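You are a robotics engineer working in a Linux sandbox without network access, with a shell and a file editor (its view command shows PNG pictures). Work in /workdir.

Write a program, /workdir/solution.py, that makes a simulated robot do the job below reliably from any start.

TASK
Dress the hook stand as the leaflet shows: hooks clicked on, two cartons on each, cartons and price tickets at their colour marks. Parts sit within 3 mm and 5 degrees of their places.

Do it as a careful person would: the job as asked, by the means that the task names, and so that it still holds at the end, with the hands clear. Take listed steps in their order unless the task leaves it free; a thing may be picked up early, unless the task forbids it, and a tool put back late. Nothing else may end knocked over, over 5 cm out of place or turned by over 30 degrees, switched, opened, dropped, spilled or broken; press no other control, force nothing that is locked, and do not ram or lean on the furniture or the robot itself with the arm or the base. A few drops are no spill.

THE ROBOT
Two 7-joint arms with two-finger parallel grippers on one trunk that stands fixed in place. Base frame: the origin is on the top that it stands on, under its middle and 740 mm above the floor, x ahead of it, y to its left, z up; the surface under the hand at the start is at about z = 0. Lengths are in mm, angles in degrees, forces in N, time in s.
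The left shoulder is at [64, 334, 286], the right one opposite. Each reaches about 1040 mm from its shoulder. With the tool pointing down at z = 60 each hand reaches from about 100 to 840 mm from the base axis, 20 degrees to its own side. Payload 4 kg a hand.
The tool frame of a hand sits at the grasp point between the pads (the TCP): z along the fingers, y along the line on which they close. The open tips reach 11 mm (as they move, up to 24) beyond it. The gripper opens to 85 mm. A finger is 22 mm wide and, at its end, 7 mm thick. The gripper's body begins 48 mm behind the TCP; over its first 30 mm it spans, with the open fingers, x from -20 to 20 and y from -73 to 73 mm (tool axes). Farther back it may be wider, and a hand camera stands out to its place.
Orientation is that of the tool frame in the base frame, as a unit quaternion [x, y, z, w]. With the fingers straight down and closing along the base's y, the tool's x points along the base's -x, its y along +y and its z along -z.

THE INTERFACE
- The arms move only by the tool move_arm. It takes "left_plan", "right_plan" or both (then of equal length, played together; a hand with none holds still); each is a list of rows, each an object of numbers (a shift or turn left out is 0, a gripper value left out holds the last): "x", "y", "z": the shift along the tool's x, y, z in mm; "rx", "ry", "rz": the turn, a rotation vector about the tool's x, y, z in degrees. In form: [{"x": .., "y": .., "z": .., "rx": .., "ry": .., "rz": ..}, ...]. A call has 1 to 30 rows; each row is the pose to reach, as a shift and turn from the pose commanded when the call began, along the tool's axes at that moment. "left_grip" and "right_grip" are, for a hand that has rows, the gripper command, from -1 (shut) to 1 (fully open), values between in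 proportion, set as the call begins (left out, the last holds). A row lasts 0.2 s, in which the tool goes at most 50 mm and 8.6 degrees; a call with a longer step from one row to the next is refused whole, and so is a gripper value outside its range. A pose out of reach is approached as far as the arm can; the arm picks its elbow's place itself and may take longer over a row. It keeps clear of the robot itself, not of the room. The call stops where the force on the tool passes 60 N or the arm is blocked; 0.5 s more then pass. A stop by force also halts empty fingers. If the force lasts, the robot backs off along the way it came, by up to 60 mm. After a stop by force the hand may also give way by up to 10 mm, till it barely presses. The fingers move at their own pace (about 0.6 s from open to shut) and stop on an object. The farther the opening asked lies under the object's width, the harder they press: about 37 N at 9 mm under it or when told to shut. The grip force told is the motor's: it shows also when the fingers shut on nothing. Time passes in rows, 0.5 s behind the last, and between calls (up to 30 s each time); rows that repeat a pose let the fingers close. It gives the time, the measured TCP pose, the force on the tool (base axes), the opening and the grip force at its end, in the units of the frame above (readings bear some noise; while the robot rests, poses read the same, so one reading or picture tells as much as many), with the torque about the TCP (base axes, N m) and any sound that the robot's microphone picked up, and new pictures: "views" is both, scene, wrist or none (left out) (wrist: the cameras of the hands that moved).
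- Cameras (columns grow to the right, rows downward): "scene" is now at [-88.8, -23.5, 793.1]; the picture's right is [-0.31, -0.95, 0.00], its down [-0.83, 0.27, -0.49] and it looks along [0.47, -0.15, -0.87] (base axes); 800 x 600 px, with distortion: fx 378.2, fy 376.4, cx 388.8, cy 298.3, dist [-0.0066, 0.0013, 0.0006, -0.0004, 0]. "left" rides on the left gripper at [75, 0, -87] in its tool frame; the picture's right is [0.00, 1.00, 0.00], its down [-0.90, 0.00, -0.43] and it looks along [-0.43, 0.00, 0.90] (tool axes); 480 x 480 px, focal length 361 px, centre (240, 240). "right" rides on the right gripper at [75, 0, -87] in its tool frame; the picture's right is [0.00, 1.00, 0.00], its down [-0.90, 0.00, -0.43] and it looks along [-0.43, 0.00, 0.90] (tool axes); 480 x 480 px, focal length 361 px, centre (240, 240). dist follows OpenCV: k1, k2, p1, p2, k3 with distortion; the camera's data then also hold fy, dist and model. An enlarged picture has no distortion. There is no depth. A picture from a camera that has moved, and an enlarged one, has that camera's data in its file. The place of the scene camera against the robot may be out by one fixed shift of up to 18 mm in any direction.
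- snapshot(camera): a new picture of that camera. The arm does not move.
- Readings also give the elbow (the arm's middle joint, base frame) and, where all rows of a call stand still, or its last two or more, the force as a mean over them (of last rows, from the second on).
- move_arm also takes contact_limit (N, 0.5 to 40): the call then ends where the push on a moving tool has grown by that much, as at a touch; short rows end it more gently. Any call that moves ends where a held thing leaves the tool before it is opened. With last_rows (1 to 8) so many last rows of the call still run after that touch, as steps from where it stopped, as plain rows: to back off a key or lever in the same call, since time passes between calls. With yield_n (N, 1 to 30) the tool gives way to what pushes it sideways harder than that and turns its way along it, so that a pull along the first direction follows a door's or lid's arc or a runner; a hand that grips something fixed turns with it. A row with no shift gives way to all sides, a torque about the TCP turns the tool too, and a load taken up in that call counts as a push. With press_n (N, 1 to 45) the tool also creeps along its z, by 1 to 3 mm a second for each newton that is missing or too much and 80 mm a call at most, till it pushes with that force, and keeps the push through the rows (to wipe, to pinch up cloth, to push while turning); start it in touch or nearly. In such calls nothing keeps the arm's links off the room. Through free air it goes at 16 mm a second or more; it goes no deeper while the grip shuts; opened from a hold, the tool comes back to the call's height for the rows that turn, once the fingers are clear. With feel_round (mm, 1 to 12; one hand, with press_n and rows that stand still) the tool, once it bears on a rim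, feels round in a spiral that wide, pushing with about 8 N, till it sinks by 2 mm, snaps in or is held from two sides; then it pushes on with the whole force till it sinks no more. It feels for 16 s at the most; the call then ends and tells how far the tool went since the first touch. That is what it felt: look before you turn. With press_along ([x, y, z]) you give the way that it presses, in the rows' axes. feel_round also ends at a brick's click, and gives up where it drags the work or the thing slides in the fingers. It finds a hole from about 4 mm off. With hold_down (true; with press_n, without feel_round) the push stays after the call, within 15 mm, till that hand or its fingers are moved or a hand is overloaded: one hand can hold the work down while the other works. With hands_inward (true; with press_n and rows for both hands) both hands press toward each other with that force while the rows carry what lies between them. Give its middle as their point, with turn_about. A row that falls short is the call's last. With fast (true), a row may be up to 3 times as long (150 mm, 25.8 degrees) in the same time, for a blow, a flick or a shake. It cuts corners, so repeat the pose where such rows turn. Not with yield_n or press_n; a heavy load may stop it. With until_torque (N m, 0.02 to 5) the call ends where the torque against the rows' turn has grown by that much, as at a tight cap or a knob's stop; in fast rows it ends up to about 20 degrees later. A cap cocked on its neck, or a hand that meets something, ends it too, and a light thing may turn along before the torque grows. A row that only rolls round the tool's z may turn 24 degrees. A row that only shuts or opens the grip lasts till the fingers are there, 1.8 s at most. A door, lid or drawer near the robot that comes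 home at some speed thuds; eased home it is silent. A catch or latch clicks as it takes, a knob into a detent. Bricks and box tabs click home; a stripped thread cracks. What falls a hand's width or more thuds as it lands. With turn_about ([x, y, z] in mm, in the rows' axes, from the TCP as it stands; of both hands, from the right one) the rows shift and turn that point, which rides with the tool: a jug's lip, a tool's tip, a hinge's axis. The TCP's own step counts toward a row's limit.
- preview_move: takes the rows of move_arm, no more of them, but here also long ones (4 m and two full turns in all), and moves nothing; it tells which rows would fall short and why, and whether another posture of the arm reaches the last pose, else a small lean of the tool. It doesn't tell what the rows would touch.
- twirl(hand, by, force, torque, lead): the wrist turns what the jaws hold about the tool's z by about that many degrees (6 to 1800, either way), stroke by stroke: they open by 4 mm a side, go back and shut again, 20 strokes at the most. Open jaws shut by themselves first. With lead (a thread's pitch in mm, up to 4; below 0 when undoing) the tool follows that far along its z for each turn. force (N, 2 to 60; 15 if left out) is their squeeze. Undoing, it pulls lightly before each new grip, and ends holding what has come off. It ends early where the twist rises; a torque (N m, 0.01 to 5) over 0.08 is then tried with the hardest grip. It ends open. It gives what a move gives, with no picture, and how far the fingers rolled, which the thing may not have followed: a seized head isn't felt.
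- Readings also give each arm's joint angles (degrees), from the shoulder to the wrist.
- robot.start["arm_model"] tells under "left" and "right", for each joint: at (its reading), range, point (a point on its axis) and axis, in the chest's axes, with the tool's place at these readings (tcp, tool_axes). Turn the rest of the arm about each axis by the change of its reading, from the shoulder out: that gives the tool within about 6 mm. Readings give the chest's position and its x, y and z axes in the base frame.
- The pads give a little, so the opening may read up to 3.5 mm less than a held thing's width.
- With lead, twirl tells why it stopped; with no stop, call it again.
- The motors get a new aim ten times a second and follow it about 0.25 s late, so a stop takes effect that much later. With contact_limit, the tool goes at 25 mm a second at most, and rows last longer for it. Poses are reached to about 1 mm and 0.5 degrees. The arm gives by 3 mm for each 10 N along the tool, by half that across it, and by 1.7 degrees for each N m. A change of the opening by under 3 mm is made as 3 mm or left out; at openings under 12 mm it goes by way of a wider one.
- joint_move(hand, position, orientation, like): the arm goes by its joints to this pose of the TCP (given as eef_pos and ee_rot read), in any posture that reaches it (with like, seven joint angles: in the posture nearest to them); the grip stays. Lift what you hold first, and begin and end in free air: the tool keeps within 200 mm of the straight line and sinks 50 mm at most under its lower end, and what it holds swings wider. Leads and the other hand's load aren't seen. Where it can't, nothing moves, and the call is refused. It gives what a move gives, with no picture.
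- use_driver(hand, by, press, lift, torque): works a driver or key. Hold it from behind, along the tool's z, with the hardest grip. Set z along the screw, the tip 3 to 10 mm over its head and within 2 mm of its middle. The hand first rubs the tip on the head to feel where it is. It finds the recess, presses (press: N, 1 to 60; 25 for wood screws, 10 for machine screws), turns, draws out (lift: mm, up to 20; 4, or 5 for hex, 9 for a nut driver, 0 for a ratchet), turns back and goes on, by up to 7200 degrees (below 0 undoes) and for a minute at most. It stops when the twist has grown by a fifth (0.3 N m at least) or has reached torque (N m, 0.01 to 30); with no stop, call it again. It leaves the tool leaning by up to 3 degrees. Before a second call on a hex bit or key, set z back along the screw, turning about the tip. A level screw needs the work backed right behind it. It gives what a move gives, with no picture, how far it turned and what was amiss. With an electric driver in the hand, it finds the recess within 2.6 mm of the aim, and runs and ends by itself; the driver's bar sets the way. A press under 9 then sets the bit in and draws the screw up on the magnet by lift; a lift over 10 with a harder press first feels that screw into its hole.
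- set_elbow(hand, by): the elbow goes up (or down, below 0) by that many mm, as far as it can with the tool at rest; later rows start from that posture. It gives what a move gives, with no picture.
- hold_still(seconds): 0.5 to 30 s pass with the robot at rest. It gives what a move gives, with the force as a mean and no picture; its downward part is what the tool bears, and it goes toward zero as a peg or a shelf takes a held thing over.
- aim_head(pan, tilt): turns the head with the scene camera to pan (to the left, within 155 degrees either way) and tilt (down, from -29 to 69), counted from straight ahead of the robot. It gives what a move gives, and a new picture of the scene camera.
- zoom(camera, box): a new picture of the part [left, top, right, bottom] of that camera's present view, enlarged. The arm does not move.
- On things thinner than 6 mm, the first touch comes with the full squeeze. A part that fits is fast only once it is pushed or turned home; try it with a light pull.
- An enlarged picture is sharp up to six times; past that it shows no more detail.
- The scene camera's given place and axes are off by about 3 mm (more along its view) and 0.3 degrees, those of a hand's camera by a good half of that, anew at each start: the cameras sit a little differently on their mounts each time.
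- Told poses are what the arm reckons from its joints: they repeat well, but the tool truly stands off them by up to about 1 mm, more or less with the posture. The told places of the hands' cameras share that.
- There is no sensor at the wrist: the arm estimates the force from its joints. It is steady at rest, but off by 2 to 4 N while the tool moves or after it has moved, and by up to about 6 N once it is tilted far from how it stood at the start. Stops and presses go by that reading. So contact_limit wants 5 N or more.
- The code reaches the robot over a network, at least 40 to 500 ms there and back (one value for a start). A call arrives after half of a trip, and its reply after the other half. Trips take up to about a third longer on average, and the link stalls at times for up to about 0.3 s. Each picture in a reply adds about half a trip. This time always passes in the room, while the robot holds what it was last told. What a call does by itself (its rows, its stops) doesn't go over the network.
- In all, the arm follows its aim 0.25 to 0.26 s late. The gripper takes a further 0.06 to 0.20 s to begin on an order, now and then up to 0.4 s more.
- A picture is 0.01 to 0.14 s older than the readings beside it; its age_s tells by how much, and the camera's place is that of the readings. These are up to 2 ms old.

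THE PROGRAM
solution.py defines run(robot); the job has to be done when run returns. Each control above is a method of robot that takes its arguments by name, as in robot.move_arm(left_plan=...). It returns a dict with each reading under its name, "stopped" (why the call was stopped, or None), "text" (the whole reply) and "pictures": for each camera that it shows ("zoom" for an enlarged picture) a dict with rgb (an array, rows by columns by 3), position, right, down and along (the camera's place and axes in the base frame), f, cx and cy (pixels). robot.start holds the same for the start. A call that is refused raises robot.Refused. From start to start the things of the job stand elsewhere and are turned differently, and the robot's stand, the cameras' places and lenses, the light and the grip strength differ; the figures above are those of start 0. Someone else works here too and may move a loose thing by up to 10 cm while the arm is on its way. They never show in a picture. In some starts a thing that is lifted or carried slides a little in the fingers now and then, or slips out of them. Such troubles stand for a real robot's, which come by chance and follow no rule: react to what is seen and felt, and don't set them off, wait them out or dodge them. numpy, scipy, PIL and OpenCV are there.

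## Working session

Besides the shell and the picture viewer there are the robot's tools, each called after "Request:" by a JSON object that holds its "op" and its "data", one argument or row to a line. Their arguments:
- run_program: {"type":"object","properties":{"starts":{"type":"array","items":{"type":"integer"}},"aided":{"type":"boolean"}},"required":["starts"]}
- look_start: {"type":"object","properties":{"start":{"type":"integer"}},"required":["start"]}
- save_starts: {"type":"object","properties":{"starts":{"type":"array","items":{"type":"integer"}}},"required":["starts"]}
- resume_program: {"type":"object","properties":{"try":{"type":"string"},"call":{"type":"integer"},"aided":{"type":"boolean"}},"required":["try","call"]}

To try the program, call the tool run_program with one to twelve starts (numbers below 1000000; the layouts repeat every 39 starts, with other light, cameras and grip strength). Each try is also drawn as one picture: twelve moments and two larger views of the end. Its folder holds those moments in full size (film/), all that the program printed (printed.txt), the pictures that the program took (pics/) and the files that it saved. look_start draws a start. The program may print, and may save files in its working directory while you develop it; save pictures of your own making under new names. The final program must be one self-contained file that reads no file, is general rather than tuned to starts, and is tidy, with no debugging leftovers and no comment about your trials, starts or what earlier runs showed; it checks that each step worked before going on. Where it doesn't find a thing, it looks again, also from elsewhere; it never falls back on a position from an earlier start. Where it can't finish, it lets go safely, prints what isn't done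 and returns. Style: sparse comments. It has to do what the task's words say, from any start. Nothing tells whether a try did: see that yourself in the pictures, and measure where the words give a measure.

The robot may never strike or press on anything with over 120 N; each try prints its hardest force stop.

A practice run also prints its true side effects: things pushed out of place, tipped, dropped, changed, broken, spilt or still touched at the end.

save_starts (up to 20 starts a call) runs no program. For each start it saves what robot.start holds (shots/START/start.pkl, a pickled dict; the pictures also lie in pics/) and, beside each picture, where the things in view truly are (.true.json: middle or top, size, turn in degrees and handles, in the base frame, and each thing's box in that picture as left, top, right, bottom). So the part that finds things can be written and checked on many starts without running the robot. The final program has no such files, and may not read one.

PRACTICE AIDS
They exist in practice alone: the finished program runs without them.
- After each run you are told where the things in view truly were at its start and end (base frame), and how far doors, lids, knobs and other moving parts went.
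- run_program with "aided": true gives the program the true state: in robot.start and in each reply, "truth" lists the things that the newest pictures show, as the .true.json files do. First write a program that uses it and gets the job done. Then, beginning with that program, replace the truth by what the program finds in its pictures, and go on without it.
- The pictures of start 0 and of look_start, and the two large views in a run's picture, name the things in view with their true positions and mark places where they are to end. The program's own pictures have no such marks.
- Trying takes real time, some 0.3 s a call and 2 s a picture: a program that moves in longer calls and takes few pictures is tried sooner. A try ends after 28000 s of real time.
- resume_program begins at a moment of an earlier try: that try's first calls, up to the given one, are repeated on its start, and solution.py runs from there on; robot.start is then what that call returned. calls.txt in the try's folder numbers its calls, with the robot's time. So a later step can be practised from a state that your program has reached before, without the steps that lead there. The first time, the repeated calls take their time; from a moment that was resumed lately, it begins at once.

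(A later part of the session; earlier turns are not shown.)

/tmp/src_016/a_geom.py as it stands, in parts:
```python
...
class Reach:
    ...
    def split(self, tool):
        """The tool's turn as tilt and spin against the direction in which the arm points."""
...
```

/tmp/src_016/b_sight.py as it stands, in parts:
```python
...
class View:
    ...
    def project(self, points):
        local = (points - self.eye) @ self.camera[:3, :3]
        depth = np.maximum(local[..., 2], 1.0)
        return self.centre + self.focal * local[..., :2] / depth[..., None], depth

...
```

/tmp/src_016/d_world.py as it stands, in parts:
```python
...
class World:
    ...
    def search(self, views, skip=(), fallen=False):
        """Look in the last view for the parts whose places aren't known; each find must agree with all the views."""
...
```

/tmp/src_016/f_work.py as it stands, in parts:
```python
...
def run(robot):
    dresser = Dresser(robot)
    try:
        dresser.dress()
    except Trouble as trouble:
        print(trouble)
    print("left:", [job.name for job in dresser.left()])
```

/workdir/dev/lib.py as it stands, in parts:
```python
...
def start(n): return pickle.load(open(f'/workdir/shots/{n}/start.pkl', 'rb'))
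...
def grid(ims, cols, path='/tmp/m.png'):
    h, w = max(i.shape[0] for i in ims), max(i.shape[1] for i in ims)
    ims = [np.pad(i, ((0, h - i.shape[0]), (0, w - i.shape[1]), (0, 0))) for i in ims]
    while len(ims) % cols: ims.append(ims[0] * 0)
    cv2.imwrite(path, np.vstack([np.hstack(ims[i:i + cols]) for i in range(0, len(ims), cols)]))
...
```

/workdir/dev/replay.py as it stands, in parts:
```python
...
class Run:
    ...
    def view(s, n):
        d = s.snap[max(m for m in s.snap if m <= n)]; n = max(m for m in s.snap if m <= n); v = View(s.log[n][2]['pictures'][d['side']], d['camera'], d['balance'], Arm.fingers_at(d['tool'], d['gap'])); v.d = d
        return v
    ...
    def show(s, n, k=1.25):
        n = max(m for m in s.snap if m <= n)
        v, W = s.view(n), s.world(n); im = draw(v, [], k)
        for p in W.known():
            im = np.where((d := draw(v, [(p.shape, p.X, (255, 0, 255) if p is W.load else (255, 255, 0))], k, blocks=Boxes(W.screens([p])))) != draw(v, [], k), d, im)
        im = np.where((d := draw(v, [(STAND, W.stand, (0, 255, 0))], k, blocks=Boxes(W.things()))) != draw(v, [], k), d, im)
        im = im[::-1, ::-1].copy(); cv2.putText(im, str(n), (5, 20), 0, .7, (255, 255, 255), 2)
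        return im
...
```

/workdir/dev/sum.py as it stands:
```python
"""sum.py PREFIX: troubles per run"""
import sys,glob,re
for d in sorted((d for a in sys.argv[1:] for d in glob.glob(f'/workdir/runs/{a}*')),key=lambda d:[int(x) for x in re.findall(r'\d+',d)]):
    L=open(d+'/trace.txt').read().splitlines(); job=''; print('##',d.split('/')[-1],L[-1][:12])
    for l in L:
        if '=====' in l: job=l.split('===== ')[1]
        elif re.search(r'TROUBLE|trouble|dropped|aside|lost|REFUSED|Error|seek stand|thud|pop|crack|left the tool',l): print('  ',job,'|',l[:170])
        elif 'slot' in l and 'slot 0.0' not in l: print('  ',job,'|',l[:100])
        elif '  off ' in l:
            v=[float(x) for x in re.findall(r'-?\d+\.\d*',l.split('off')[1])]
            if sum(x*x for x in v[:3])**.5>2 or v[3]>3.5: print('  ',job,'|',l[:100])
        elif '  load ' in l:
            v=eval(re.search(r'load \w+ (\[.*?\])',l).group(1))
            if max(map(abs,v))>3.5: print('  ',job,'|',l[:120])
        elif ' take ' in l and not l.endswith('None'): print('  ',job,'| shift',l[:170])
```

```bash
cd /workdir; python3 dev/sum.py 016_ | cut -c1-190
```

```text
## 016_start2 [250  539.1]
   hook at the yellow mark | shift [ 53  136.8] take metal [121.7, -523.8, 0.4, 26.6, 4.8, -0.0] worth 2.0 lean [-90.0, 20.0, 180.0] 36.3 2 [149.2, -780.0, 0.6, 0.0, 5.0, 0.0]
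   back red carton | [ 88  210.6] trouble the part has slid
   back red carton | [ 90  213.9]   ! stopped in row 5 (right hand): the held thing left the tool; the commanded pose is now the measured one []
   back red carton | [ 93  218.7] dropped [ 234. -379.    0.]
   back green carton | [102  237.7] trouble the stand is not where it was
   back green carton | [106  244.8] trouble the stand is not where it was
   back green carton | [110  251.9] trouble the stand is not where it was
   back yellow carton | [137  308.1]   load False [0.1, 0.5, -4.9, 0.0, 0.6, 0.3] [  0.89 120.     0.99] 1
   back green carton | [158  353.3] trouble the part has slid
   back green carton | [161  359.3]   ! stopped in row 9 (right hand): the held thing left the tool; the commanded pose is now the measured one ['heard: thud']
   back green carton | [163  361.7] dropped [ 234. -293.    0.]
   back green carton | [175  390.4] trouble the stand is not where it was
   back green carton | [179  397.3] trouble the stand is not where it was
   back green carton | [183  404.4] trouble the stand is not where it was
   back green carton | [198  433.0] trouble the stand is not where it was
   back green carton | [202  440.1] trouble the stand is not where it was
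   back green carton | [206  447.2] trouble the stand is not where it was
   front green carton | shift [239  516.3] take green [298.2, -294.5, 20.6, -32.2, -88.7, 33.3] worth -15.7 lean [180.0, 40.0, -0.0] 76 4 [425.0, -580.0, 11.0, -0.0, -90.0, 0.0]
   front green carton | [246  531.5]   load False [12.7, -0.6, -1.0, 0.2, -36.6, -0.1] [ 0.96 76.    0.8 ] 34
   front green carton | [246  531.5] TROUBLE there is no clear way
   front green carton | [247  533.7] aside there is no clear way
   front green carton | [248  535.5] aside there is no clear way
   front green carton | [249  537.3] aside there is no clear way
   front green carton | [250  539.1] aside there is no clear way
## 016_start4 [391 1000.1]
    | [  0    0.0] REFUSED joint_move it found no way there; nothing moved
   hook at the yellow mark | [ 76  269.6] TROUBLE there is no way to take the part
   hook at the yellow mark | [ 88  339.7] TROUBLE there is no way to take the part
   back green carton | [127  451.9]   load False [-1.0, -0.4, -5.3, 0.0, 1.0, -0.4] [  0.9  122.     0.73] 1
   back yellow carton | [157  521.5]   off [-2.1  0.4 -0.5] 1.2
   front red carton | [163  538.4]   load False [-1.0, -0.7, -5.2, 0.1, 1.9, -0.4] [  0.9 113.    0.9] 2
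   front green carton | [175  564.3] trouble the stand is not where it was
   front green carton | [178  569.2]   load False [-0.4, -0.2, -7.0, 0.0, 0.5, -0.1] [  0.9  113.     0.78] 1
   front green carton | [179  571.3] trouble the stand is not where it was
   front green carton | [183  578.2] trouble the stand is not where it was
   front blue carton | shift [191  592.8] take blue [139.6, 15.4, -0.4, 108.6, -0.2, 0.4] worth 2.0 lean [90.0, 0.0, 180.0] 44 2 [180.0, 60.0, 0.0, 0.2, 0.0, 0.0]
   front blue carton | [210  638.2] trouble the stand is not where it was
   front blue carton | [214  645.3] trouble the stand is not where it was
   front blue carton | [218  652.5] trouble the stand is not where it was
   front green carton | [244  708.1]   load False [-0.7, -0.2, -4.7, 0.0, 0.6, -0.2] [  0.86 112.     0.71] 1
   front green carton | [245  710.1] trouble the stand is not where it was
   front blue carton | [261  742.2] trouble the stand is not where it was
   front blue carton | [265  749.4] trouble the stand is not where it was
   front blue carton | [269  756.6] trouble the stand is not where it was
   front blue carton | [284  784.1] trouble the stand is not where it was
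   front blue carton | [288  791.3] trouble the stand is not where it was
   front blue carton | [292  798.4] trouble the stand is not where it was
   front blue carton | [307  826.5] trouble the stand is not where it was
   front blue carton | [311  833.6] trouble the stand is not where it was
   front blue carton | [315  840.8] trouble the stand is not where it was
   front blue carton | [330  869.1] trouble the stand is not where it was
   front blue carton | [334  876.2] trouble the stand is not where it was
   front blue carton | [338  883.3] trouble the stand is not where it was
   front blue carton | [341  889.9]   load False [-0.7, -0.6, -5.5, 0.0, 0.7, -0.5] [  0.92 122.     0.93] 1
   front blue carton | [342  892.8]   ! stopped in row 7 (right hand): the held thing left the tool; the commanded pose is now the measured one []
   front blue carton | [342  892.8] aside stopped in row 7 (right hand): the held thing left the tool; the commanded pose is now the measured one
   front blue carton | [344  896.5]   ! stopped in row 8 (right hand): the held thing left the tool; the commanded pose is now the measured one []
   front blue carton | [346  898.9] dropped [225.  59.   0.]
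   front blue carton | shift [347  903.0] take blue [224.0, 103.5, 25.5, 165.0, -0.6, 90.3] worth -8.0 lean [90.0, -88.0, 0.0] 44 2 [200.9, 100.7, 27.0, 25.2, 0.0, 90.0]
   front blue carton | shift [359  929.6] take blue [200.9, 100.7, 27.0, 25.2, 0.0, 90.0] worth 1.9 lean [-90.0, -52.0, 180.0] 44 2 [220.0, 60.0, 0.0, -89.8, 0.0, 0.0]
   front blue carton | [379  977.4] trouble the stand is not where it was
   front blue carton | [383  984.6] trouble the stand is not where it was
   front blue carton | [387  991.7] trouble the stand is not where it was
## 016_start5 [281  830.2]
   front red carton | shift [130  402.0] take red [384.7, -638.5, -0.9, 152.2, -0.2, 0.3] worth 2.0 lean [90.0, 0.0, 180.0] 44 2 [420.0, -580.0, 0.0, -0.1, 0.0, 0.0]
   front blue carton | shift [164  493.7] take blue [259.3, 59.6, 8.8, 31.7, -0.1, -0.0] worth -7.5 lean [0.0, -24.0, 180.0] 72 2 [140.0, 140.0, 0.0, 180.0, 0.0, 0.0]
   front blue carton | [165  500.1] TROUBLE the part is not as it seemed
   red ticket | [204  612.1]   slot -0.9 -0.7 [-1.  -0.3  1.5]
   red ticket | [206  616.6]   off [-0.6 -0.3  2. ] 1.2
   green ticket | shift [206  616.6] take green [173.6, -125.3, 8.1, 18.8, -0.4, 0.6] worth 2.0 lean [90.0, 8.0, 180.0] 25 2 [180.0, 60.0, 0.0, -0.1, 0.0, 0.0]
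   yellow ticket | shift [242  718.8] take yellow [137.2, -138.6, 6.9, 20.1, 0.2, 0.1] worth 2.0 lean [90.0, 16.0, 180.0] 25 2 [220.0, 60.0, 0.0, -0.0, 0.0, 0.0]
   yellow ticket | [243  724.8] TROUBLE the part is not as it seemed
   yellow ticket | shift [246  734.5] take yellow [139.8, -137.9, 8.8, -160.2, -11.0, -0.7] worth 2.0 lean [90.0, 0.0, 180.0] 25 2 [220.0, 60.0, 0.0, -0.0, 0.0, 0.0]
   yellow ticket | [247  738.0] TROUBLE the part is not as it seemed
   yellow ticket | shift [250  748.5] take yellow [140.1, -139.7, 7.8, 18.9, 10.3, -2.1] worth 2.0 lean [90.0, 0.0, 180.0] 25 2 [220.0, 60.0, 0.0, -0.0, 0.0, 0.0]
   yellow ticket | [253  757.1] TROUBLE the part doesn't stay in its place
   yellow ticket | shift [254  759.5] take yellow [138.9, -140.8, 5.7, 18.9, 12.2, -2.0] worth 2.0 lean [90.0, 0.0, 180.0] 25 2 [220.0, 60.0, 0.0, -0.0, 0.0, 0.0]
   yellow ticket | [260  774.3]   load False [0.9, 3.3, 2.8, 0.8, -0.1, 3.9] [ 0.83 70.    0.99] 5
   yellow ticket | [276  812.8]   slot -0.9 -0.3 [ 1.6 -0.1  2.1]
## 016_start6 [ 93  187.2]
   hook at the blue mark | [ 49  137.4] TROUBLE the arm falls short
   hook at the yellow mark | [ 53  141.9] TROUBLE the arm falls short
   hook at the blue mark | [ 57  146.4] TROUBLE the arm falls short
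   hook at the yellow mark | [ 61  150.9] TROUBLE the arm falls short
   hook at the blue mark | [ 65  155.4] TROUBLE the arm falls short
   hook at the yellow mark | [ 69  159.9] TROUBLE the arm falls short
   hook at the blue mark | [ 73  164.3] TROUBLE the arm falls short
   hook at the yellow mark | [ 77  169.1] TROUBLE the arm falls short
   hook at the blue mark | [ 81  173.5] TROUBLE the arm falls short
   hook at the yellow mark | [ 85  178.0] TROUBLE the arm falls short
   hook at the blue mark | [ 89  182.5] TROUBLE the arm falls short
   hook at the yellow mark | [ 93  187.2] TROUBLE the arm falls short
## 016_start7 [301  628.5]
   hook at the yellow mark | shift [ 49  112.3] take metal [274.6, -476.3, -0.2, 0.3, 4.8, 0.1] worth 2.0 lean [-90.0, 16.0, 180.0] 36.3 2 [349.2, -539.9, 0.6, -0.1, 5.0, -0.0]
   front green carton | shift [135  304.2] take green [198.8, -631.0, -0.4, 80.0, 0.1, 0.0] worth 2.0 lean [0.0, 0.0, 180.0] 76 2 [260.0, -700.0, 0.0, -0.1, 0.0, 0.0]
   red ticket | [193  436.2]   slot -0.9 8.6 [-1.3  0.4 -0.2]
   red ticket | [195  438.5]   slot 0.9 8.1 [-1.3 -0.5  0.8]
   red ticket | [197  441.0]   slot -1.8 7.7 [ 0.8 -1.4  0.7]
   red ticket | [199  443.5]   slot 1.8 8.7 [-1.7 -1.3  0.4]
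   red ticket | [200  444.2] trouble the ticket caught on its slot
   red ticket | [208  456.9]   slot -0.9 8.0 [-1.7  0.9  0.9]
   red ticket | [210  459.2]   slot 0.9 9.3 [-1.5  0.7 -0.7]
   red ticket | [212  461.7]   slot -1.8 7.8 [ 0.2 -0.1  0.6]
   red ticket | [214  464.1]   slot 1.8 8.9 [0.6 0.  0.2]
   red ticket | [215  464.8] trouble the ticket caught on its slot
   red ticket | [223  477.5]   slot -0.9 8.0 [-0.5  1.8  0.1]
   red ticket | [225  479.8]   slot 0.9 7.5 [-1.2  0.1  1.1]
   red ticket | [227  482.2]   slot -1.8 9.9 [-0.9 -0.9  1.1]
   red ticket | [229  484.5]   slot 1.8 9.3 [ 0.4 -0.4  1.4]
   red ticket | [230  485.3] trouble the ticket caught on its slot
   green ticket | [249  522.7]   slot -0.9 -0.7 [-1.  -0.5  1.2]
   blue ticket | shift [251  526.2] take blue [97.9, -24.1, 6.9, 34.8, 0.1, -0.0] worth -5.8 lean [0.0, 52.0, 180.0] 60 4 [300.0, 60.0, 0.0, -0.0, 0.0, 0.0]
   yellow ticket | [284  593.3]   slot -0.9 -0.3 [ 0.3 -0.3  1.3]
   red ticket | [296  617.3]   slot -0.9 -0.7 [-2.   0.2  1.2]
   red ticket | [301  628.5]   off [2.2 0.4 0.5] 1.9
## 016_start8 [214  585.1]
   blue ticket | [199  545.5]   slot -0.9 -0.7 [ 0.4 -0.6  3.8]
```

```bash
cd /workdir && awk '$0 ~ /^\[ ?(9[4-9]|10[0-6]) /' runs/016_start2/trace.txt | cut -c1-170; echo; awk '$0 ~ /^\[(16[8-9]|17[0-9]) /' runs/016_start4/trace.txt | cut -c1-170; echo;  awk '$0 ~ /^\[ (4[0-9]|5[0-3]) /' runs/016_start6/trace.txt | cut -c1-200; python3 dev/replay.py 016_start2 101 102 106; cp /tmp/m.png /tmp/a.png; python3 dev/replay.py 016_start4 174 175 210; python3 -c "
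import cv2,numpy as np
cv2.imwrite('/tmp/m.png',np.vstack([cv2.imread('/tmp/a.png'),cv2.imread('/tmp/m.png')]))"
```

```text
[ 94  219.9] travel 1 [315.2, -379.7, 285.3, 0.1, 9.8, 179.7] [0.3 0.4] [ -5.   2.   4. 109.   2.  78.   9.] sag 4
[ 94  219.9] stand [204.6, -250.5, 0.0, -0.0, 0.0, 0.0] [  0.96 254.     0.97] 0 42.0
[ 94  219.9]   examine back red carton [42.5, 0.6, 2.9, 0.2, -1.1, 0.1] [  0.78 116.     0.87] 13
[ 94  219.9] ===== back green carton
[ 94  219.9] take green [243.8, -647.1, -1.1, -82.0, 0.3, 0.0] worth 19.5 lean [0.0, 22.5, 180.0] 76 2 None
[ 95  223.9] travel 1 [246.0, -652.4, 130.5, -82.0, 22.9, -179.8] [2.1 0.1] [-46.  39.  30.  96. -22.  74.   3.] sag 81
[ 96  225.1]   part [243.5, -648.1, -0.7, 98.3, -0.1, 0.1] [  0.97 137.     0.84] 1.3
[ 98  229.7]   gap 53.2 16.8 [0.4 0.4]
[100  232.4]   load False [-1.3, -0.6, 0.2, -0.1, 0.5, -0.2] [  0.92 118.     0.82] 1
[101  235.7] travel 1 [309.9, -292.1, 267.7, 0.3, 22.0, -179.5] [1.2 0.2] [ -1.  12.  -8. 105.  -1.  85.  -6.] sag 16
[101  235.7]   load True [-0.1, -0.0, -0.0, 0.0, 0.0, 0.0] [  0.96 122.     0.83] 1
[101  235.7] stand [204.6, -250.7, 0.4, -0.0, -0.0, -0.0] [  0.92 114.     0.99] 0 55.0
[102  237.7] stand [204.6, -250.5, 0.2, 0.0, -0.0, -0.0] [ 0.24 51.    1.  ] 0 42.0
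[102  237.7] trouble the stand is not where it was
[105  242.8] travel 1 [309.8, -293.2, 266.8, 0.2, 22.5, -179.5] [1.5 0.5] [ -1.  13.  -7. 105.  -1.  85.  -6.] sag 16
[105  242.8]   load True [-0.1, -0.0, -0.0, 0.0, 0.0, 0.0] [  0.95 122.     0.83] 1
[105  242.8] stand [204.5, -250.4, 0.4, -0.0, -0.0, -0.0] [  0.94 111.     0.99] 0 54.0
[106  244.8] stand [204.7, -250.7, 0.2, 0.0, -0.0, 0.0] [ 0.46 52.    1.  ] 0 42.0
[106  244.8] trouble the stand is not where it was

[168  548.1] stand [154.2, -249.1, -0.4, 0.1, 0.0, -0.0] [  0.87 127.     0.96] 0 34.0
[168  548.1]   examine front red carton [-1.1, 0.4, -0.1, 0.4, -0.8, -0.0] [ 0.86 85.    0.81] 1
[168  548.1]   off [-1.7  0.4 -0.1] 0.8
[168  548.1] ===== front green carton
[168  548.1] take green [199.5, -773.8, -0.6, -44.1, -0.1, -0.1] worth 24.0 lean [0.0, 20.0, 180.0] 76 2 None
[169  551.4] travel 1 [201.1, -776.9, 130.6, -44.2, 20.0, 180.0] [1.6 0.1] [-60.  45.  14.  77.  -1.  77.  28.] sag 34
[169  551.4]   part [199.9, -773.2, -0.7, 136.1, 0.1, 0.1] [  0.96 135.     0.81] 0.8
[171  556.1]   gap 53.2 12.6 [1.5 0.2]
[173  558.9]   load False [-0.3, 0.9, -1.1, -0.0, 0.4, 0.1] [  0.88 120.     0.77] 1
[174  562.2] travel 1 [259.4, -291.5, 266.4, 0.1, 19.3, 179.7] [2.6 0.3] [ -8.   4. -16. 114.  -1.  81.  -8.] sag 14
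[174  562.2]   load False [-0.2, -0.0, -2.5, -0.0, 0.4, -0.0] [  0.85 111.     0.72] 4
[174  562.2] stand [154.6, -249.1, -0.4, 0.1, 0.0, 0.0] [  0.95 181.     0.99] 0 56.0
[175  564.3] stand [154.3, -249.2, -0.3, 0.2, 0.0, 0.0] [ 0.37 75.    1.  ] 0 42.0
[175  564.3] trouble the stand is not where it was
[178  569.2] travel 1 [258.2, -293.0, 270.9, -0.0, 19.1, 179.6] [1.  0.3] [-10.   4. -18. 114.  -1.  82.  -8.] sag 13
[178  569.2]   load False [-0.4, -0.2, -7.0, 0.0, 0.5, -0.1] [  0.9  113.     0.78] 1
[178  569.2] stand [154.4, -249.3, -0.5, 0.1, 0.0, -0.0] [  0.95 182.     0.99] 0 56.0
[179  571.3] stand [154.3, -249.4, -0.3, 0.2, 0.0, 0.0] [ 0.44 79.    1.  ] 0 43.0
[179  571.3] trouble the stand is not where it was

[ 43  127.6] stand [305.5, -250.9, -0.3, 0.1, -0.0, -0.0] [  0.93 166.     1.  ] 0 0.0
[ 43  127.6]   examine hook at the green mark [-0.0, 0.6, 0.9, 0.5, -0.1, -0.1] [  0.99 120.     0.87] 1
[ 44  130.2]   ! stopped in row 3 (right hand): the force on the tool changed by as much as was asked; the commanded pose now lies on the row's line, as far along as t ['heard: snap']
[ 44  130.2]   press [0.3, -0.9, -0.5, -0.1, 0.2, -0.1] [ 0.1  0.3 -0.6] heard: snap
[ 46  132.5] ===== hook at the blue mark
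[ 46  132.5] take metal [448.2, -7.8, -0.4, 0.3, 4.8, -0.4] worth 24.0 lean [0.0, 20.0, 180.0] 52 2 None
[ 47  135.5] travel 1 [430.7, -67.3, 252.2, 2.1, 23.8, -179.8] [132.5   2.1] [175. -63.  91.  69.  42. 108. -69.] sag 241
[ 49  137.4] TROUBLE the arm falls short
[ 50  139.1] ===== hook at the yellow mark
[ 50  139.1] take metal [448.2, -7.8, -0.4, 0.3, 4.8, -0.4] worth 24.0 lean [0.0, 20.0, 180.0] 52 2 None
[ 51  140.2] travel 1 [434.3, -65.8, 248.8, 1.8, 23.6, -179.3] [128.1   2.1] [175. -61.  95.  69.  40. 106. -67.] sag 231
[ 53  141.9] TROUBLE the arm falls short<string>:1512: UserWarning: Gimbal lock detected. Setting third angle to zero since it is not possible to uniquely determine all angles.
```

View /tmp/m.png

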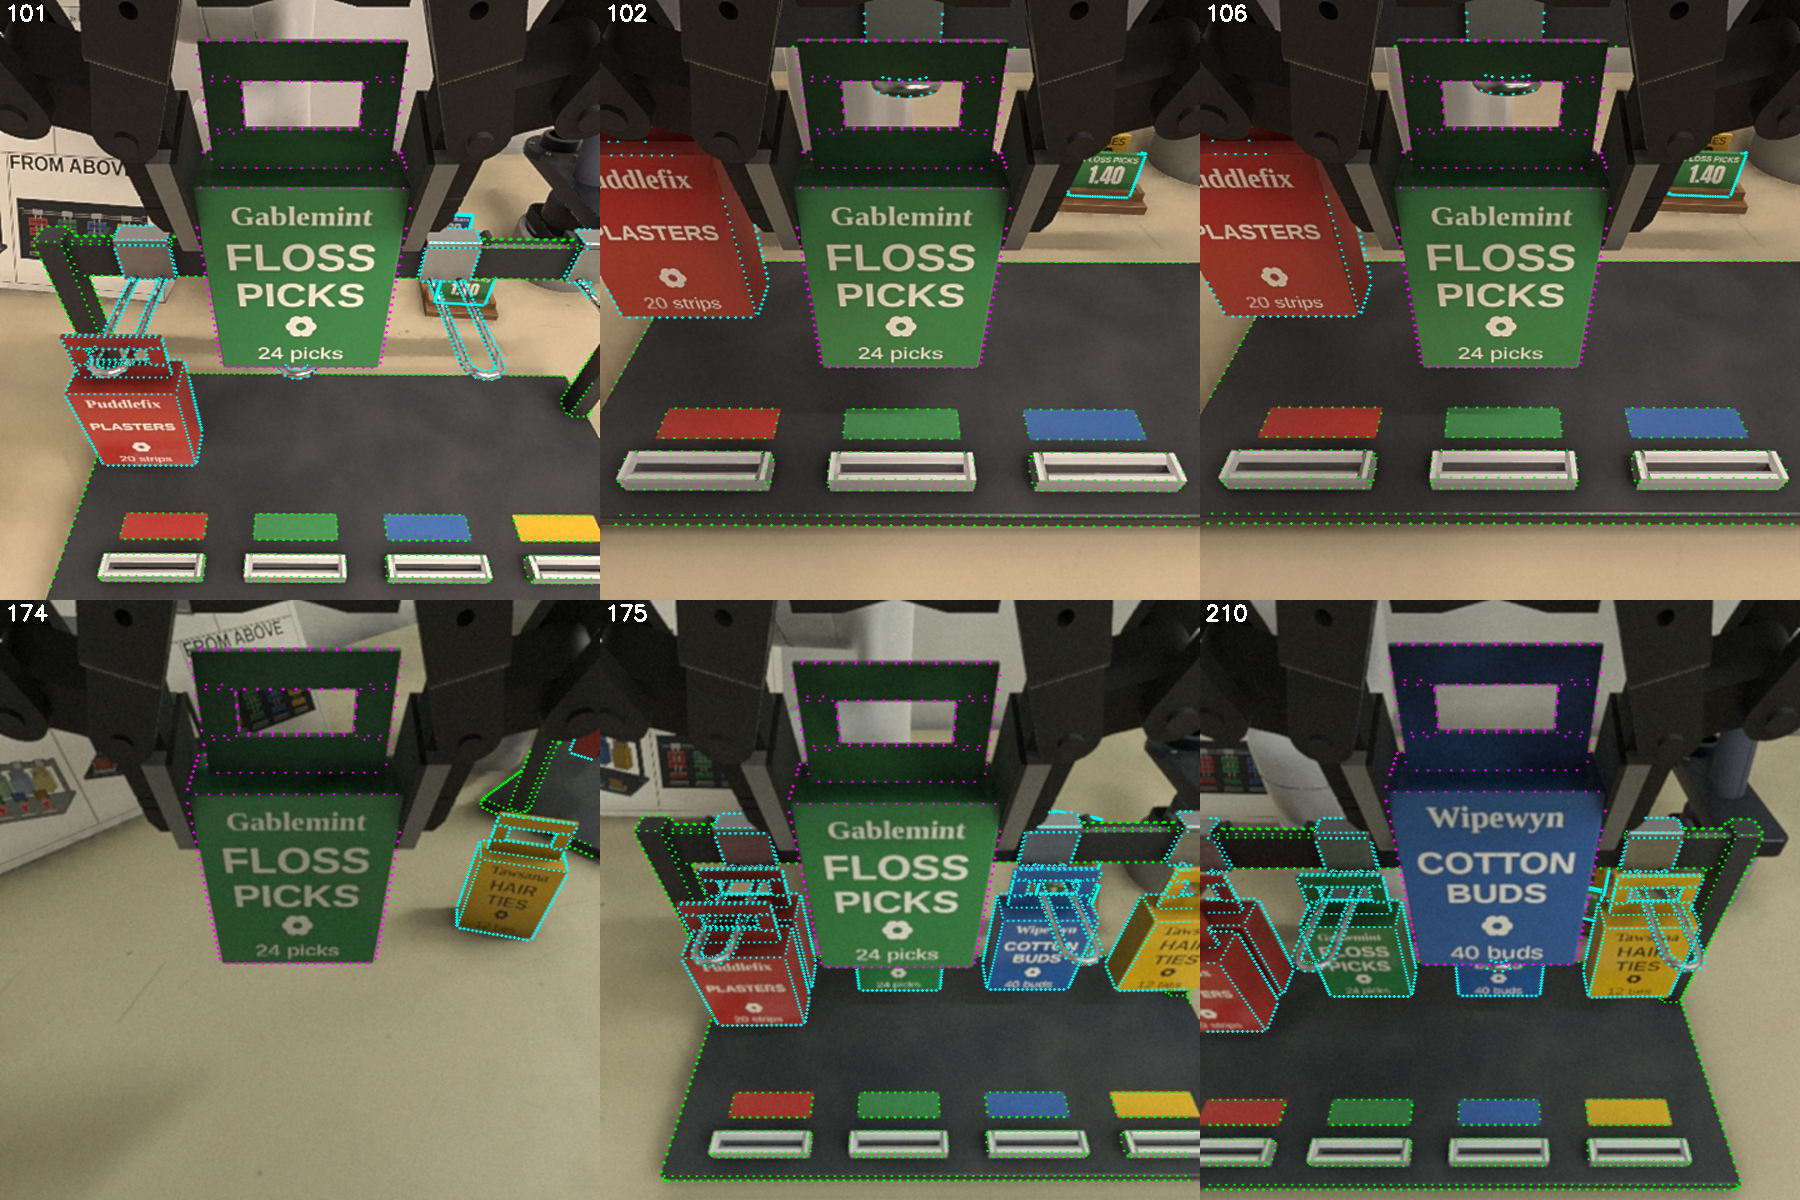

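```bash
cd /workdir && grep "travel" runs/016_start6/trace.txt | head -22 | cut -c1-150; python3 - <<'E'
import sys,glob,re; sys.path.insert(0,'dev')
from lib import *
print(start(6)['arm_model']['right']['range'])
for d in sorted(glob.glob('runs/01[56]_*')):
    J=[list(map(float,re.search(r'\] \[([^\]]*)\] sag',l).group(1).split())) for l in open(d+'/trace.txt') if ' travel ' in l]
    if J: J=np.array(J); print(d,len(J),'j3 max',np.abs(J[:,2]).max(),'n>45',(np.abs(J[:,2])>45).sum(),'n>70',(np.abs(J[:,2])>70).sum(),'j2 min',J[:,1].min())
E
```

```text
[  2   15.3] travel 1 [437.2, -359.9, 331.9, -65.3, 4.4, 179.9] [0.7 0. ] [ -0.  11.   9.  90.  -5.  82. -55.] sag 5
[  3   18.0] travel 1 [514.2, -240.4, 331.4, -0.1, 4.4, 179.8] [0.8 0.3] [  8.  24.  -5.  71.   1.  89. -12.] sag 15
[  4   20.6] travel 1 [439.2, -119.4, 332.0, 64.6, 4.3, 179.9] [1.3 0.2] [ 17.  21. -21.  77.  10.  87.  27.] sag 43
[  5   30.1] travel 1 [254.0, -586.3, 408.0, -136.2, -15.5, 179.7] [1.5 0.3] [-20.   1.  19.  89.  15.  92. -97.] sag 4
[  7   40.2] travel 1 [140.5, 52.6, 407.2, 119.2, -15.4, -180.0] [1.7 0.1] [ 48.   4. -23.  87. -10.  80.  50.] sag 14
[  8   45.1] travel 1 [343.6, 202.6, 397.6, 10.3, -35.6, -179.9] [0.8 0. ] [ 77.  28.  -2.  63.  35.  76. -73.] sag 9
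[ 10   53.6] travel 1 [-72.6, -282.2, 340.7, -120.3, -15.8, -180.0] [1.2 0.2] [103. -23. -13. 119. -18.  93. 126.] sag 63
[ 13   66.5] travel 1 [130.5, -864.7, 408.6, -40.4, -15.7, -179.9] [1.7 0.2] [ 54. -38. 101.  62.  33.  91.  21.] sag 159
[ 15   73.5] travel 1 [478.1, -866.6, 338.9, -95.3, -15.5, 179.7] [1.4 0.3] [122. -52. 139.  28.  46.  97. -54.] sag 48
[ 16   77.8] travel 1 [430.4, -511.7, 137.1, -10.4, 25.1, 179.9] [1.6 0.3] [127. -54. 124.  84.  38.  90. -19.] sag 173
[ 22   91.2] travel 1 [312.9, -381.4, 242.6, 0.3, 20.4, -179.6] [2.1 0.2] [134. -16. 137. 109.  12.  80.  -2.] sag 56
[ 31  105.1] travel 1 [178.4, -581.9, 138.0, -32.8, 24.9, 180.0] [0.9 0.4] [100. -30. 150. 114.  24.  67.   3.] sag 73
[ 37  118.5] travel 1 [314.1, -294.5, 243.3, 0.3, 20.0, 180.0] [0.7 0.2] [135. -21. 118. 110.  12.  80. -23.] sag 102
[ 47  135.5] travel 1 [430.7, -67.3, 252.2, 2.1, 23.8, -179.8] [132.5   2.1] [175. -63.  91.  69.  42. 108. -69.] sag 241
[ 51  140.2] travel 1 [434.3, -65.8, 248.8, 1.8, 23.6, -179.3] [128.1   2.1] [175. -61.  95.  69.  40. 106. -67.] sag 231
[ 55  144.6] travel 1 [437.0, -63.9, 245.4, 1.3, 23.5, -179.3] [123.8   1.8] [175. -62.  95.  68.  40. 105. -67.] sag 230
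[ 59  149.1] travel 1 [440.8, -61.4, 240.8, 0.8, 23.6, -179.3] [118.    1.7] [176. -63.  94.  68.  41. 106. -68.] sag 232
[ 63  153.6] travel 1 [443.5, -60.5, 237.9, 0.5, 23.4, -178.7] [114.6   2.2] [175. -63.  94.  68.  41. 105. -68.] sag 232
[ 67  158.1] travel 1 [446.0, -58.3, 233.9, 0.0, 23.4, -178.7] [109.7   2.3] [176. -63.  95.  68.  41. 104. -68.] sag 231
[ 71  162.6] travel 1 [448.5, -57.4, 230.9, -0.3, 22.7, -178.4] [106.4   3.1] [175. -63.  95.  68.  42. 103. -68.] sag 232
[ 75  167.0] travel 1 [451.2, -55.2, 228.8, -0.9, 22.7, -178.3] [103.3   3.4] [176. -64.  94.  68.  43. 104. -69.] sag 235
[ 79  171.7] travel 1 [454.1, -54.3, 225.8, -1.5, 22.6, -178.0] [100.    4.1] [175. -63.  97.  68.  41. 102. -68.] sag 226
[[-175.0, 175.0], [-126.0, 126.0], [-175.0, 175.0], [2.0, 145.0], [-175.0, 175.0], [-117.0, 117.0], [-175.0, 175.0]]
runs/015_start0 55 j3 max 58.0 n>45 2 n>70 0 j2 min -4.0
runs/015_start1 46 j3 max 52.0 n>45 1 n>70 0 j2 min -4.0
runs/015_start2 43 j3 max 55.0 n>45 1 n>70 0 j2 min -12.0
runs/015_start3 22 j3 max 77.0 n>45 1 n>70 1 j2 min -31.0
runs/015_start5 68 j3 max 63.0 n>45 3 n>70 0 j2 min -24.0
runs/016_start2 52 j3 max 50.0 n>45 1 n>70 0 j2 min -18.0
runs/016_start4 93 j3 max 101.0 n>45 16 n>70 4 j2 min -34.0
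runs/016_start5 74 j3 max 86.0 n>45 2 n>70 1 j2 min -27.0
runs/016_start6 25 j3 max 150.0 n>45 18 n>70 18 j2 min -65.0
runs/016_start7 57 j3 max 44.0 n>45 0 n>70 0 j2 min 4.0
runs/016_start8 50 j3 max 84.0 n>45 1 n>70 1 j2 min -24.0
```

```bash
cd /workdir && awk '$0 ~ /^\[(18[2-9]|19[0-9]|20[0-8]|29[0-9]) /' runs/016_start7/trace.txt | grep -v "  ! " | cut -c1-170; cat dev/crop.py; python3 dev/crop.py 016_start7 187 189 204 219 292
```

```text
[182  410.7] travel 2 [424.7, -251.2, 344.0, 0.2, -5.5, -180.0] [1.  0.2] [ 29.   4.  18.  95.  -0.  75. -11.] sag 4
[182  410.7] stand [304.9, -252.0, -0.3, -0.2, 0.0, -0.0] [  0.94 292.     0.96] 0 56.0
[183  412.6] travel 1 [478.0, -99.7, 318.2, 24.9, 9.7, 179.8] [1.2 0.3] [35. 31. 12. 64. -6. 96.  1.] sag 18
[183  412.6] stand [305.5, -251.9, -0.1, -0.1, -0.0, -0.1] [  0.95 265.     0.97] 0 56.0
[183  412.6]   examine back red carton [2.0, 0.4, 0.1, -0.1, -1.8, -0.1] [  0.9  126.     0.94] 1
[183  412.6]   off [0.6 0.5 0.1] 1.8
[183  412.6]   examine front green carton [0.9, -0.4, 0.2, -0.0, -0.8, -0.1] [  0.79 184.     0.83] 6
[183  412.6]   off [ 0.3 -0.3  0.2] 0.8
[183  412.6]   examine back blue carton [1.7, -1.0, -0.2, 0.0, -1.6, -0.3] [  0.87 227.     0.95] 1
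[183  412.6]   off [ 0.4 -0.7 -0.2] 1.7
[183  412.6]   examine back yellow carton [2.1, -0.1, -0.2, -0.3, -1.4, -0.2] [  0.92 149.     0.88] 1
[183  412.6]   off [ 1.   0.1 -0.2] 1.4
[183  412.6]   examine front red carton [0.5, 0.2, -0.0, 0.4, -0.9, -0.2] [  0.92 188.     0.85] 1
[183  412.6]   off [-0.2  0.3 -0. ] 1.0
[183  412.6]   examine back green carton [2.6, -0.7, 0.1, 0.1, -1.8, -0.1] [  0.79 211.     0.94] 10
[183  412.6]   off [ 1.2 -0.6  0.1] 1.8
[183  412.6]   examine front blue carton [1.3, -0.7, 0.0, 0.6, -0.8, -0.1] [  0.65 191.     0.88] 10
[183  412.6]   off [ 0.7 -0.6  0. ] 1.0
[183  412.6]   examine front yellow carton [0.5, -0.1, -0.3, 0.6, -1.0, -0.2] [  0.93 179.     0.89] 1
[183  412.6]   off [-0.3  0.  -0.3] 1.2
[183  412.6] ===== red ticket
[183  412.6] take red [128.3, -3.7, 7.8, 36.2, 0.2, -0.2] worth 24.0 lean [0.0, 30.0, 180.0] 72 2 None
[184  417.8] travel 1 [134.0, 1.6, 132.8, 35.9, 29.9, 179.7] [1.3 0.3] [ 64.  36.  -2.  99. -14.  72. -22.] sag 11
[184  417.8]   part [126.9, -3.4, 8.2, 38.8, 0.0, 0.2] [ 0.76 58.    0.57] 2.4
[186  423.6]   gap 50.0 31.6 [1.5 0.3]
[188  426.3]   load False [-1.7, -0.4, -1.1, -0.8, 0.7, -1.2] [ 0.87 77.    0.81] 1
[189  429.8] travel 1 [432.7, -381.1, 243.0, 1.7, 29.1, -178.7] [1.8 0.3] [ 8. 35. 24. 79. -7. 97. 18.] sag 53
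[189  429.8]   load True [0.0, -0.0, 0.0, -0.1, -0.1, -0.1] [ 0.87 61.    0.79] 1
[189  429.8] stand [304.8, -251.9, -0.0, -0.0, -0.0, -0.1] [ 0.86 87.    0.97] 0 37.0
[190  432.0] stand [305.5, -251.6, -0.1, -0.1, 0.0, -0.1] [ 0.91 69.    0.98] 0 21.0
[190  432.0]   line up [-0.2, 1.0, 0.3, -0.3, -0.1, -0.1] 1.2
[191  433.8]   slot 0.0 7.6 [-1.5 -0.2  0.5]
[193  436.2]   slot -0.9 8.6 [-1.3  0.4 -0.2]
[195  438.5]   slot 0.9 8.1 [-1.3 -0.5  0.8]
[197  441.0]   slot -1.8 7.7 [ 0.8 -1.4  0.7]
[199  443.5]   slot 1.8 8.7 [-1.7 -1.3  0.4]
[200  444.2] trouble the ticket caught on its slot
[204  450.4] travel 1 [430.5, -382.0, 243.1, 1.3, 29.5, -178.8] [0.8 0.4] [ 7. 35. 22. 79. -6. 97. 16.] sag 47
[204  450.4]   load True [-0.1, 0.1, 0.1, -0.0, 0.0, -0.0] [ 0.89 61.    0.8 ] 1
[204  450.4] stand [305.1, -251.9, -0.1, -0.0, -0.0, -0.1] [ 0.82 89.    0.97] 0 36.0
[205  452.7] stand [305.7, -251.0, -0.6, -0.1, -0.1, -0.0] [ 0.94 69.    0.98] 0 21.0
[205  452.7]   line up [0.9, 0.4, -0.4, -0.1, -0.2, 0.3] 1.0
[206  454.5]   slot 0.0 7.5 [-2.   0.3  0.6]
[208  456.9]   slot -0.9 8.0 [-1.7  0.9  0.9]
[291  608.9]   load False [-0.4, -0.5, -0.2, -0.1, 0.5, 0.0] [ 0.88 78.    0.78] 1
[292  611.1] travel 1 [430.0, -380.2, 241.7, 0.1, 29.6, -179.9] [0.9 0. ] [ 3. 34. 14. 80. -2. 96. 12.] sag 29
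[292  611.1]   load True [0.0, 0.0, 0.0, -0.0, -0.1, -0.0] [ 0.9  62.    0.78] 1
[292  611.1] stand [305.4, -251.9, 0.0, -0.1, -0.0, -0.1] [ 0.83 88.    0.96] 0 35.0
[293  613.3] stand [305.4, -251.4, 0.4, -0.1, 0.1, -0.1] [ 0.72 69.    0.97] 0 11.0
[293  613.3]   line up [-0.3, 0.0, 0.8, 0.0, 0.0, 0.0] 0.8
[294  615.1]   slot 0.0 7.4 [-0.1 -0.2  1.4]
[296  617.3]   slot -0.9 -0.7 [-2.   0.2  1.2]
[298  620.8] stand [305.3, -251.7, -0.1, -0.0, -0.0, -0.1] [  0.92 172.     0.96] 0 4.0
[298  620.8]   examine red ticket [-0.3, -0.9, -0.9, -0.0, 0.4, -0.3] [ 0.98 56.    0.52] 1
[298  620.8]   off [-0.2 -0.8 -0.9] 0.5
[299  622.7] travel 1 [527.2, -428.0, 279.0, -24.9, 24.6, -179.8] [0.8 0.1] [ -7.  44.  19.  53. -14. 110.  -3.] sag 33
[299  622.7] stand [304.9, -251.7, -0.2, -0.0, 0.0, -0.1] [  0.91 228.     0.95] 0 40.0
"""crop.py RUN n...: close crops round the held part"""
import sys; sys.path.insert(0,'/workdir/dev')
from replay import *
r=Run(sys.argv[1]); ims=[]
for n in map(int,sys.argv[2:]):
    im=r.show(n,3); v=r.view(max(m for m in r.snap if m<=n)); W=r.world(max(m for m in r.snap if m<=n))
    c=(480-v.project(W.load.middle)[0])*3 if W.load else np.array([720,600])
    x,y=np.clip(c-(330,260),0,(1440-660,1440-520)).astype(int)
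    im=im[y:y+520,x:x+660].copy(); cv2.putText(im,str(n),(5,20),0,.7,(255,255,255),2); ims.append(im)
grid(ims,3)
```

View /tmp/m.png

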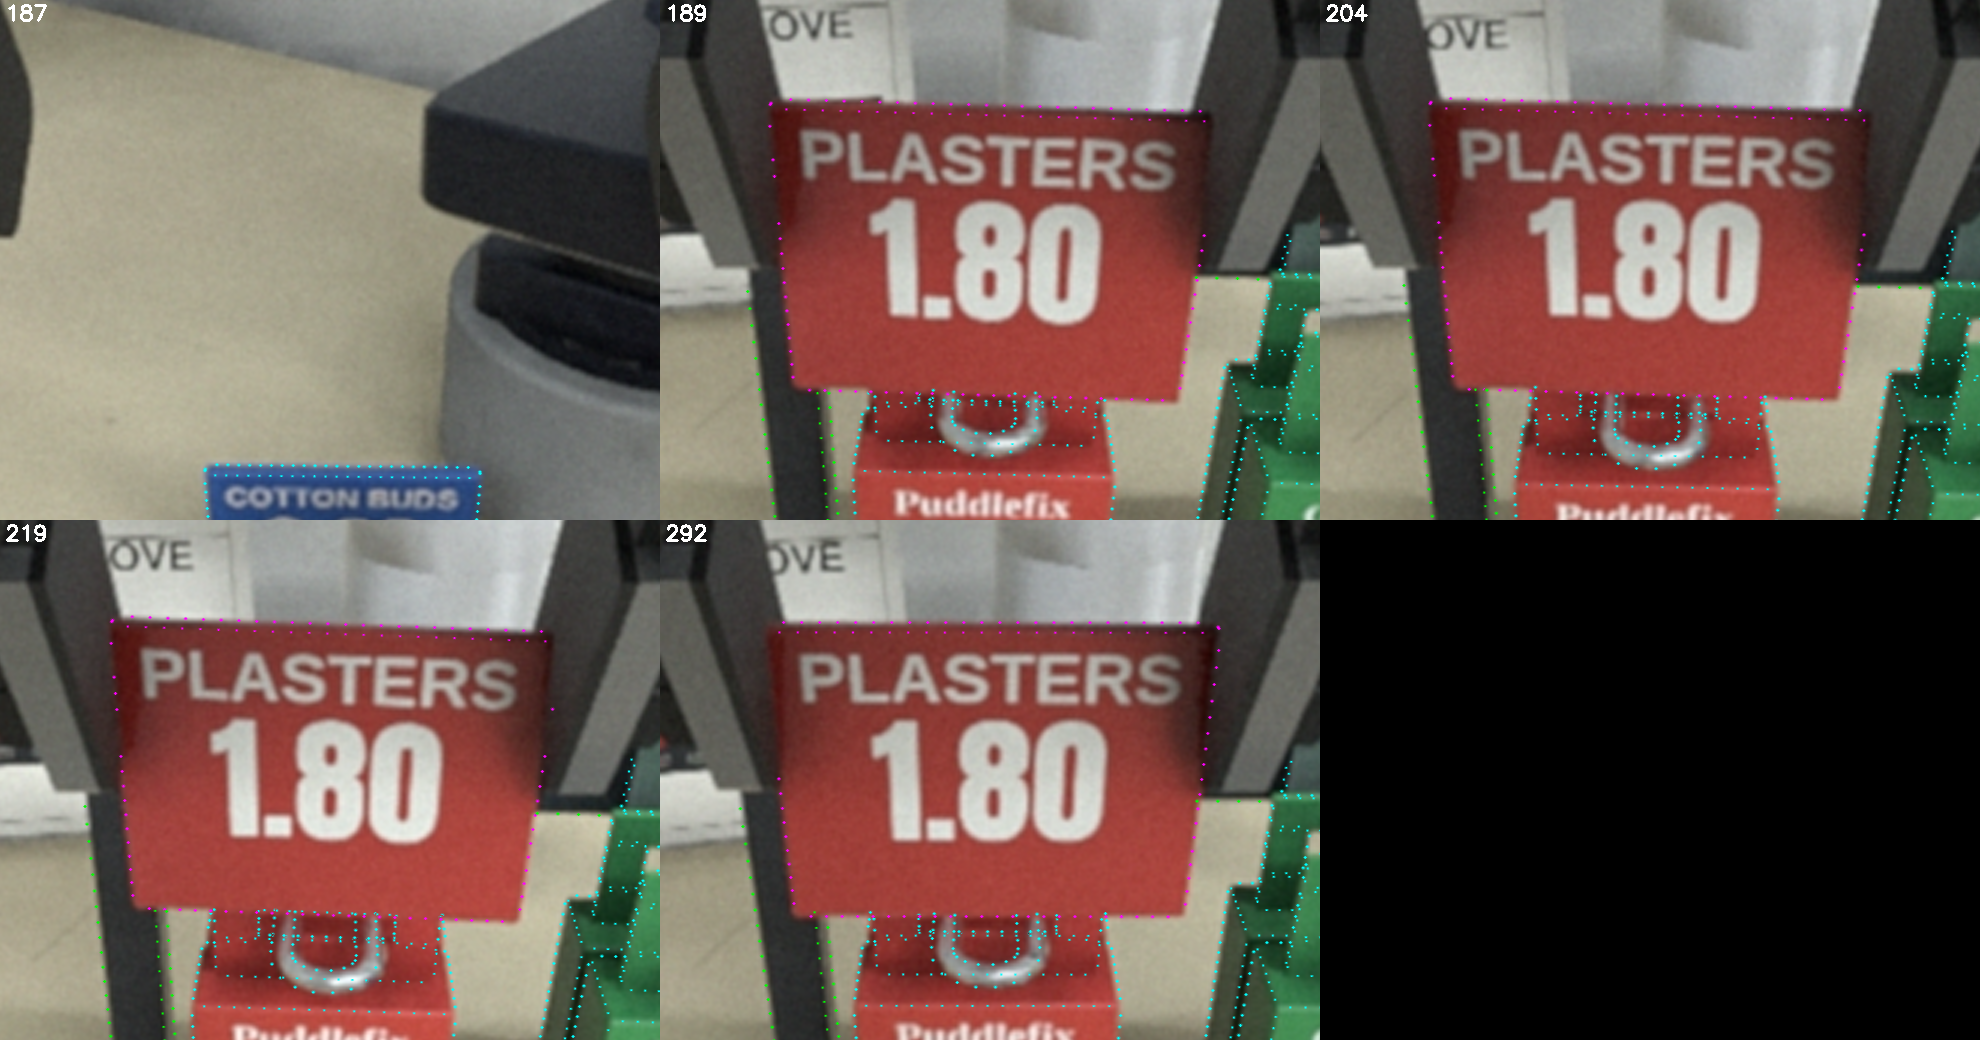

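```bash
cd /workdir && grep -n "blue \[2\|blue \[1\|yellow \[1\|  part \|glimps" runs/016_start5/trace.txt | tail -32 | cut -c1-150; cat > /tmp/cr.py <<'E'
"""cr.py run:n:x,y,z[:k] ... crops round a point"""
import sys; sys.path.insert(0,'/workdir/dev')
from replay import *
ims=[];R={}
for a in sys.argv[1:]:
    run,n,p,*k=a.split(':'); n=int(n); p=np.array(eval(p),float); k=float(k[0]) if k else 3
    r=R.setdefault(run,None) or Run(run); R[run]=r
    im=r.show(n,k); v=r.view(n); c=(480-v.project(p)[0])*k; S=im.shape[0]
    x,y=np.clip(c-(240,240),0,S-480).astype(int); im=im[y:y+480,x:x+480].copy(); cv2.putText(im,run[4:]+' '+str(n),(5,20),0,.7,(255,255,255),2); ims.append(im)
grid(ims,4)
E
cp /tmp/cr.py dev/cr.py; python3 dev/cr.py 016_start7:184:127,-3,27 016_start5:243:137,-137,27 016_start5:247:137,-137,27 016_start5:251:137,-137,27 016_start5:255:137,-137,27 016_start5:165:264,69,49:2 016_start5:7:264,69,49 016_start5:5:264,69,49
```

```text
138:[103  317.4] take blue [285.1, -880.5, -0.3, 48.1, -0.2, -0.0] worth 24.0 lean [0.0, 20.0, 180.0] 76 2 None
140:[105  324.4]   part [283.5, -881.5, -0.8, 48.2, -0.0, 0.0] [  1.   135.     0.92] 2.1
156:[117  360.9]   part [401.8, 191.7, -0.7, 157.0, 0.2, 0.1] [  0.99 134.     1.  ] 1.9
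186:[132  410.7]   part [386.4, -637.6, -1.2, 152.9, 0.1, 0.1] [ 1. 65.  1.] 2.2
193:[143  440.8]   part [419.0, -579.7, -1.1, 0.4, -0.1, 0.1] [  1.   135.     0.88] 1.7
209:[154  467.6]   part [376.1, -711.8, -0.9, 147.8, 0.0, -0.0] [  1.   135.     0.82] 1.9
223:[164  493.7] take blue [259.3, 59.6, 8.8, 31.7, -0.1, -0.0] worth -7.5 lean [0.0, -24.0, 180.0] 72 2 [140.0, 140.0, 0.0, 180.0, 0.0, 0.0]
225:[165  500.1]   part [259.3, 59.6, 8.8, 31.7, -0.1, -0.0] [0. 0. 0.] 0.0
230:[169  512.8]   part [207.6, -709.4, -0.7, 157.8, 0.1, -0.0] [  0.98 135.     1.  ] 1.5
244:[179  541.0] take blue [263.8, 66.7, -0.9, 50.3, 0.1, -0.4] worth 24.0 lean [0.0, 20.0, 180.0] 76 2 None
246:[181  546.3]   glimpsed 176 blue [71.6, -161.5, 7.4, 18.1, 0.0, 0.6] [ 0.96 48.    0.7 ]
247:[181  546.3]   part [264.7, 66.9, -1.1, 49.7, -0.1, -0.1] [  0.98 135.     0.93] 1.2
285:[195  588.8]   glimpsed 176 blue [69.3, -163.5, 6.8, 19.9, 0.2, 0.2] [ 1.   56.    0.79]
286:[195  588.8]   part [103.6, -150.9, 7.0, 20.1, -0.2, -0.1] [ 1.   58.    0.68] 1.3
303:[207  621.2]   glimpsed 176 blue [70.5, -163.7, 7.7, 19.7, -0.1, -0.0] [ 0.95 56.    0.73]
304:[207  621.2]   part [171.8, -126.0, 8.0, 19.0, -0.3, 0.7] [ 0.89 56.    0.68] 2.0
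312:[219  650.3]   part [179.6, 61.3, -1.1, -0.9, 0.5, -0.0] [ 1.  88.   0.8] 1.2
326:[229  681.3]   glimpsed 176 blue [73.4, -163.7, 7.8, 18.4, -0.1, 0.0] [ 0.98 53.    0.69]
333:[232  693.3]   part [71.2, -162.4, 6.6, 19.9, 0.1, 0.1] [ 1.  56.   0.8] 2.7
346:[242  718.8] take yellow [137.2, -138.6, 6.9, 20.1, 0.2, 0.1] worth 2.0 lean [90.0, 16.0, 180.0] 25 2 [220.0, 60.0, 0.0, -0.0, 0.0, 0.0]
348:[243  724.8]   part [134.7, -134.2, 6.9, 22.8, 0.2, 0.1] [ 0.33 61.    0.91] 5.5
354:[246  734.5]   found 176 yellow [139.8, -137.9, 8.8, -160.2, -11.0, -0.7] [  0.76 109.     1.  ]
356:[246  734.5] take yellow [139.8, -137.9, 8.8, -160.2, -11.0, -0.7] worth 2.0 lean [90.0, 0.0, 180.0] 25 2 [220.0, 60.0, 0.0, -0.0, 0.0, 0.0]
358:[247  738.0]   part [139.8, -137.9, 8.8, -160.2, -11.0, -0.7] [0. 0. 0.] 0.0
364:[250  748.5]   found 176 yellow [140.1, -139.7, 7.8, 18.9, 10.3, -2.1] [  0.84 109.     1.  ]
366:[250  748.5] take yellow [140.1, -139.7, 7.8, 18.9, 10.3, -2.1] worth 2.0 lean [90.0, 0.0, 180.0] 25 2 [220.0, 60.0, 0.0, -0.0, 0.0, 0.0]
368:[251  751.8]   part [133.8, -146.2, 1.6, 20.4, 15.0, -3.5] [ 0.69 88.    1.  ] 11.9
370:[252  755.4]   part [141.7, -149.9, 5.3, 14.4, 12.0, -18.1] [ 0.72 76.    0.97] 12.0
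372:[253  757.1]   part [138.9, -140.8, 5.7, 18.9, 12.2, -2.0] [ 0.98 42.    1.  ] 12.9
375:[254  759.5] take yellow [138.9, -140.8, 5.7, 18.9, 12.2, -2.0] worth 2.0 lean [90.0, 0.0, 180.0] 25 2 [220.0, 60.0, 0.0, -0.0, 0.0, 0.0]
377:[255  761.7]   part [139.2, -142.1, 4.5, 18.4, 12.9, -4.1] [ 0.99 67.    1.  ] 2.5
385:[267  790.4]   part [220.2, 61.8, -1.4, -0.7, 0.5, -0.2] [ 1.   88.    0.97] 1.5
```

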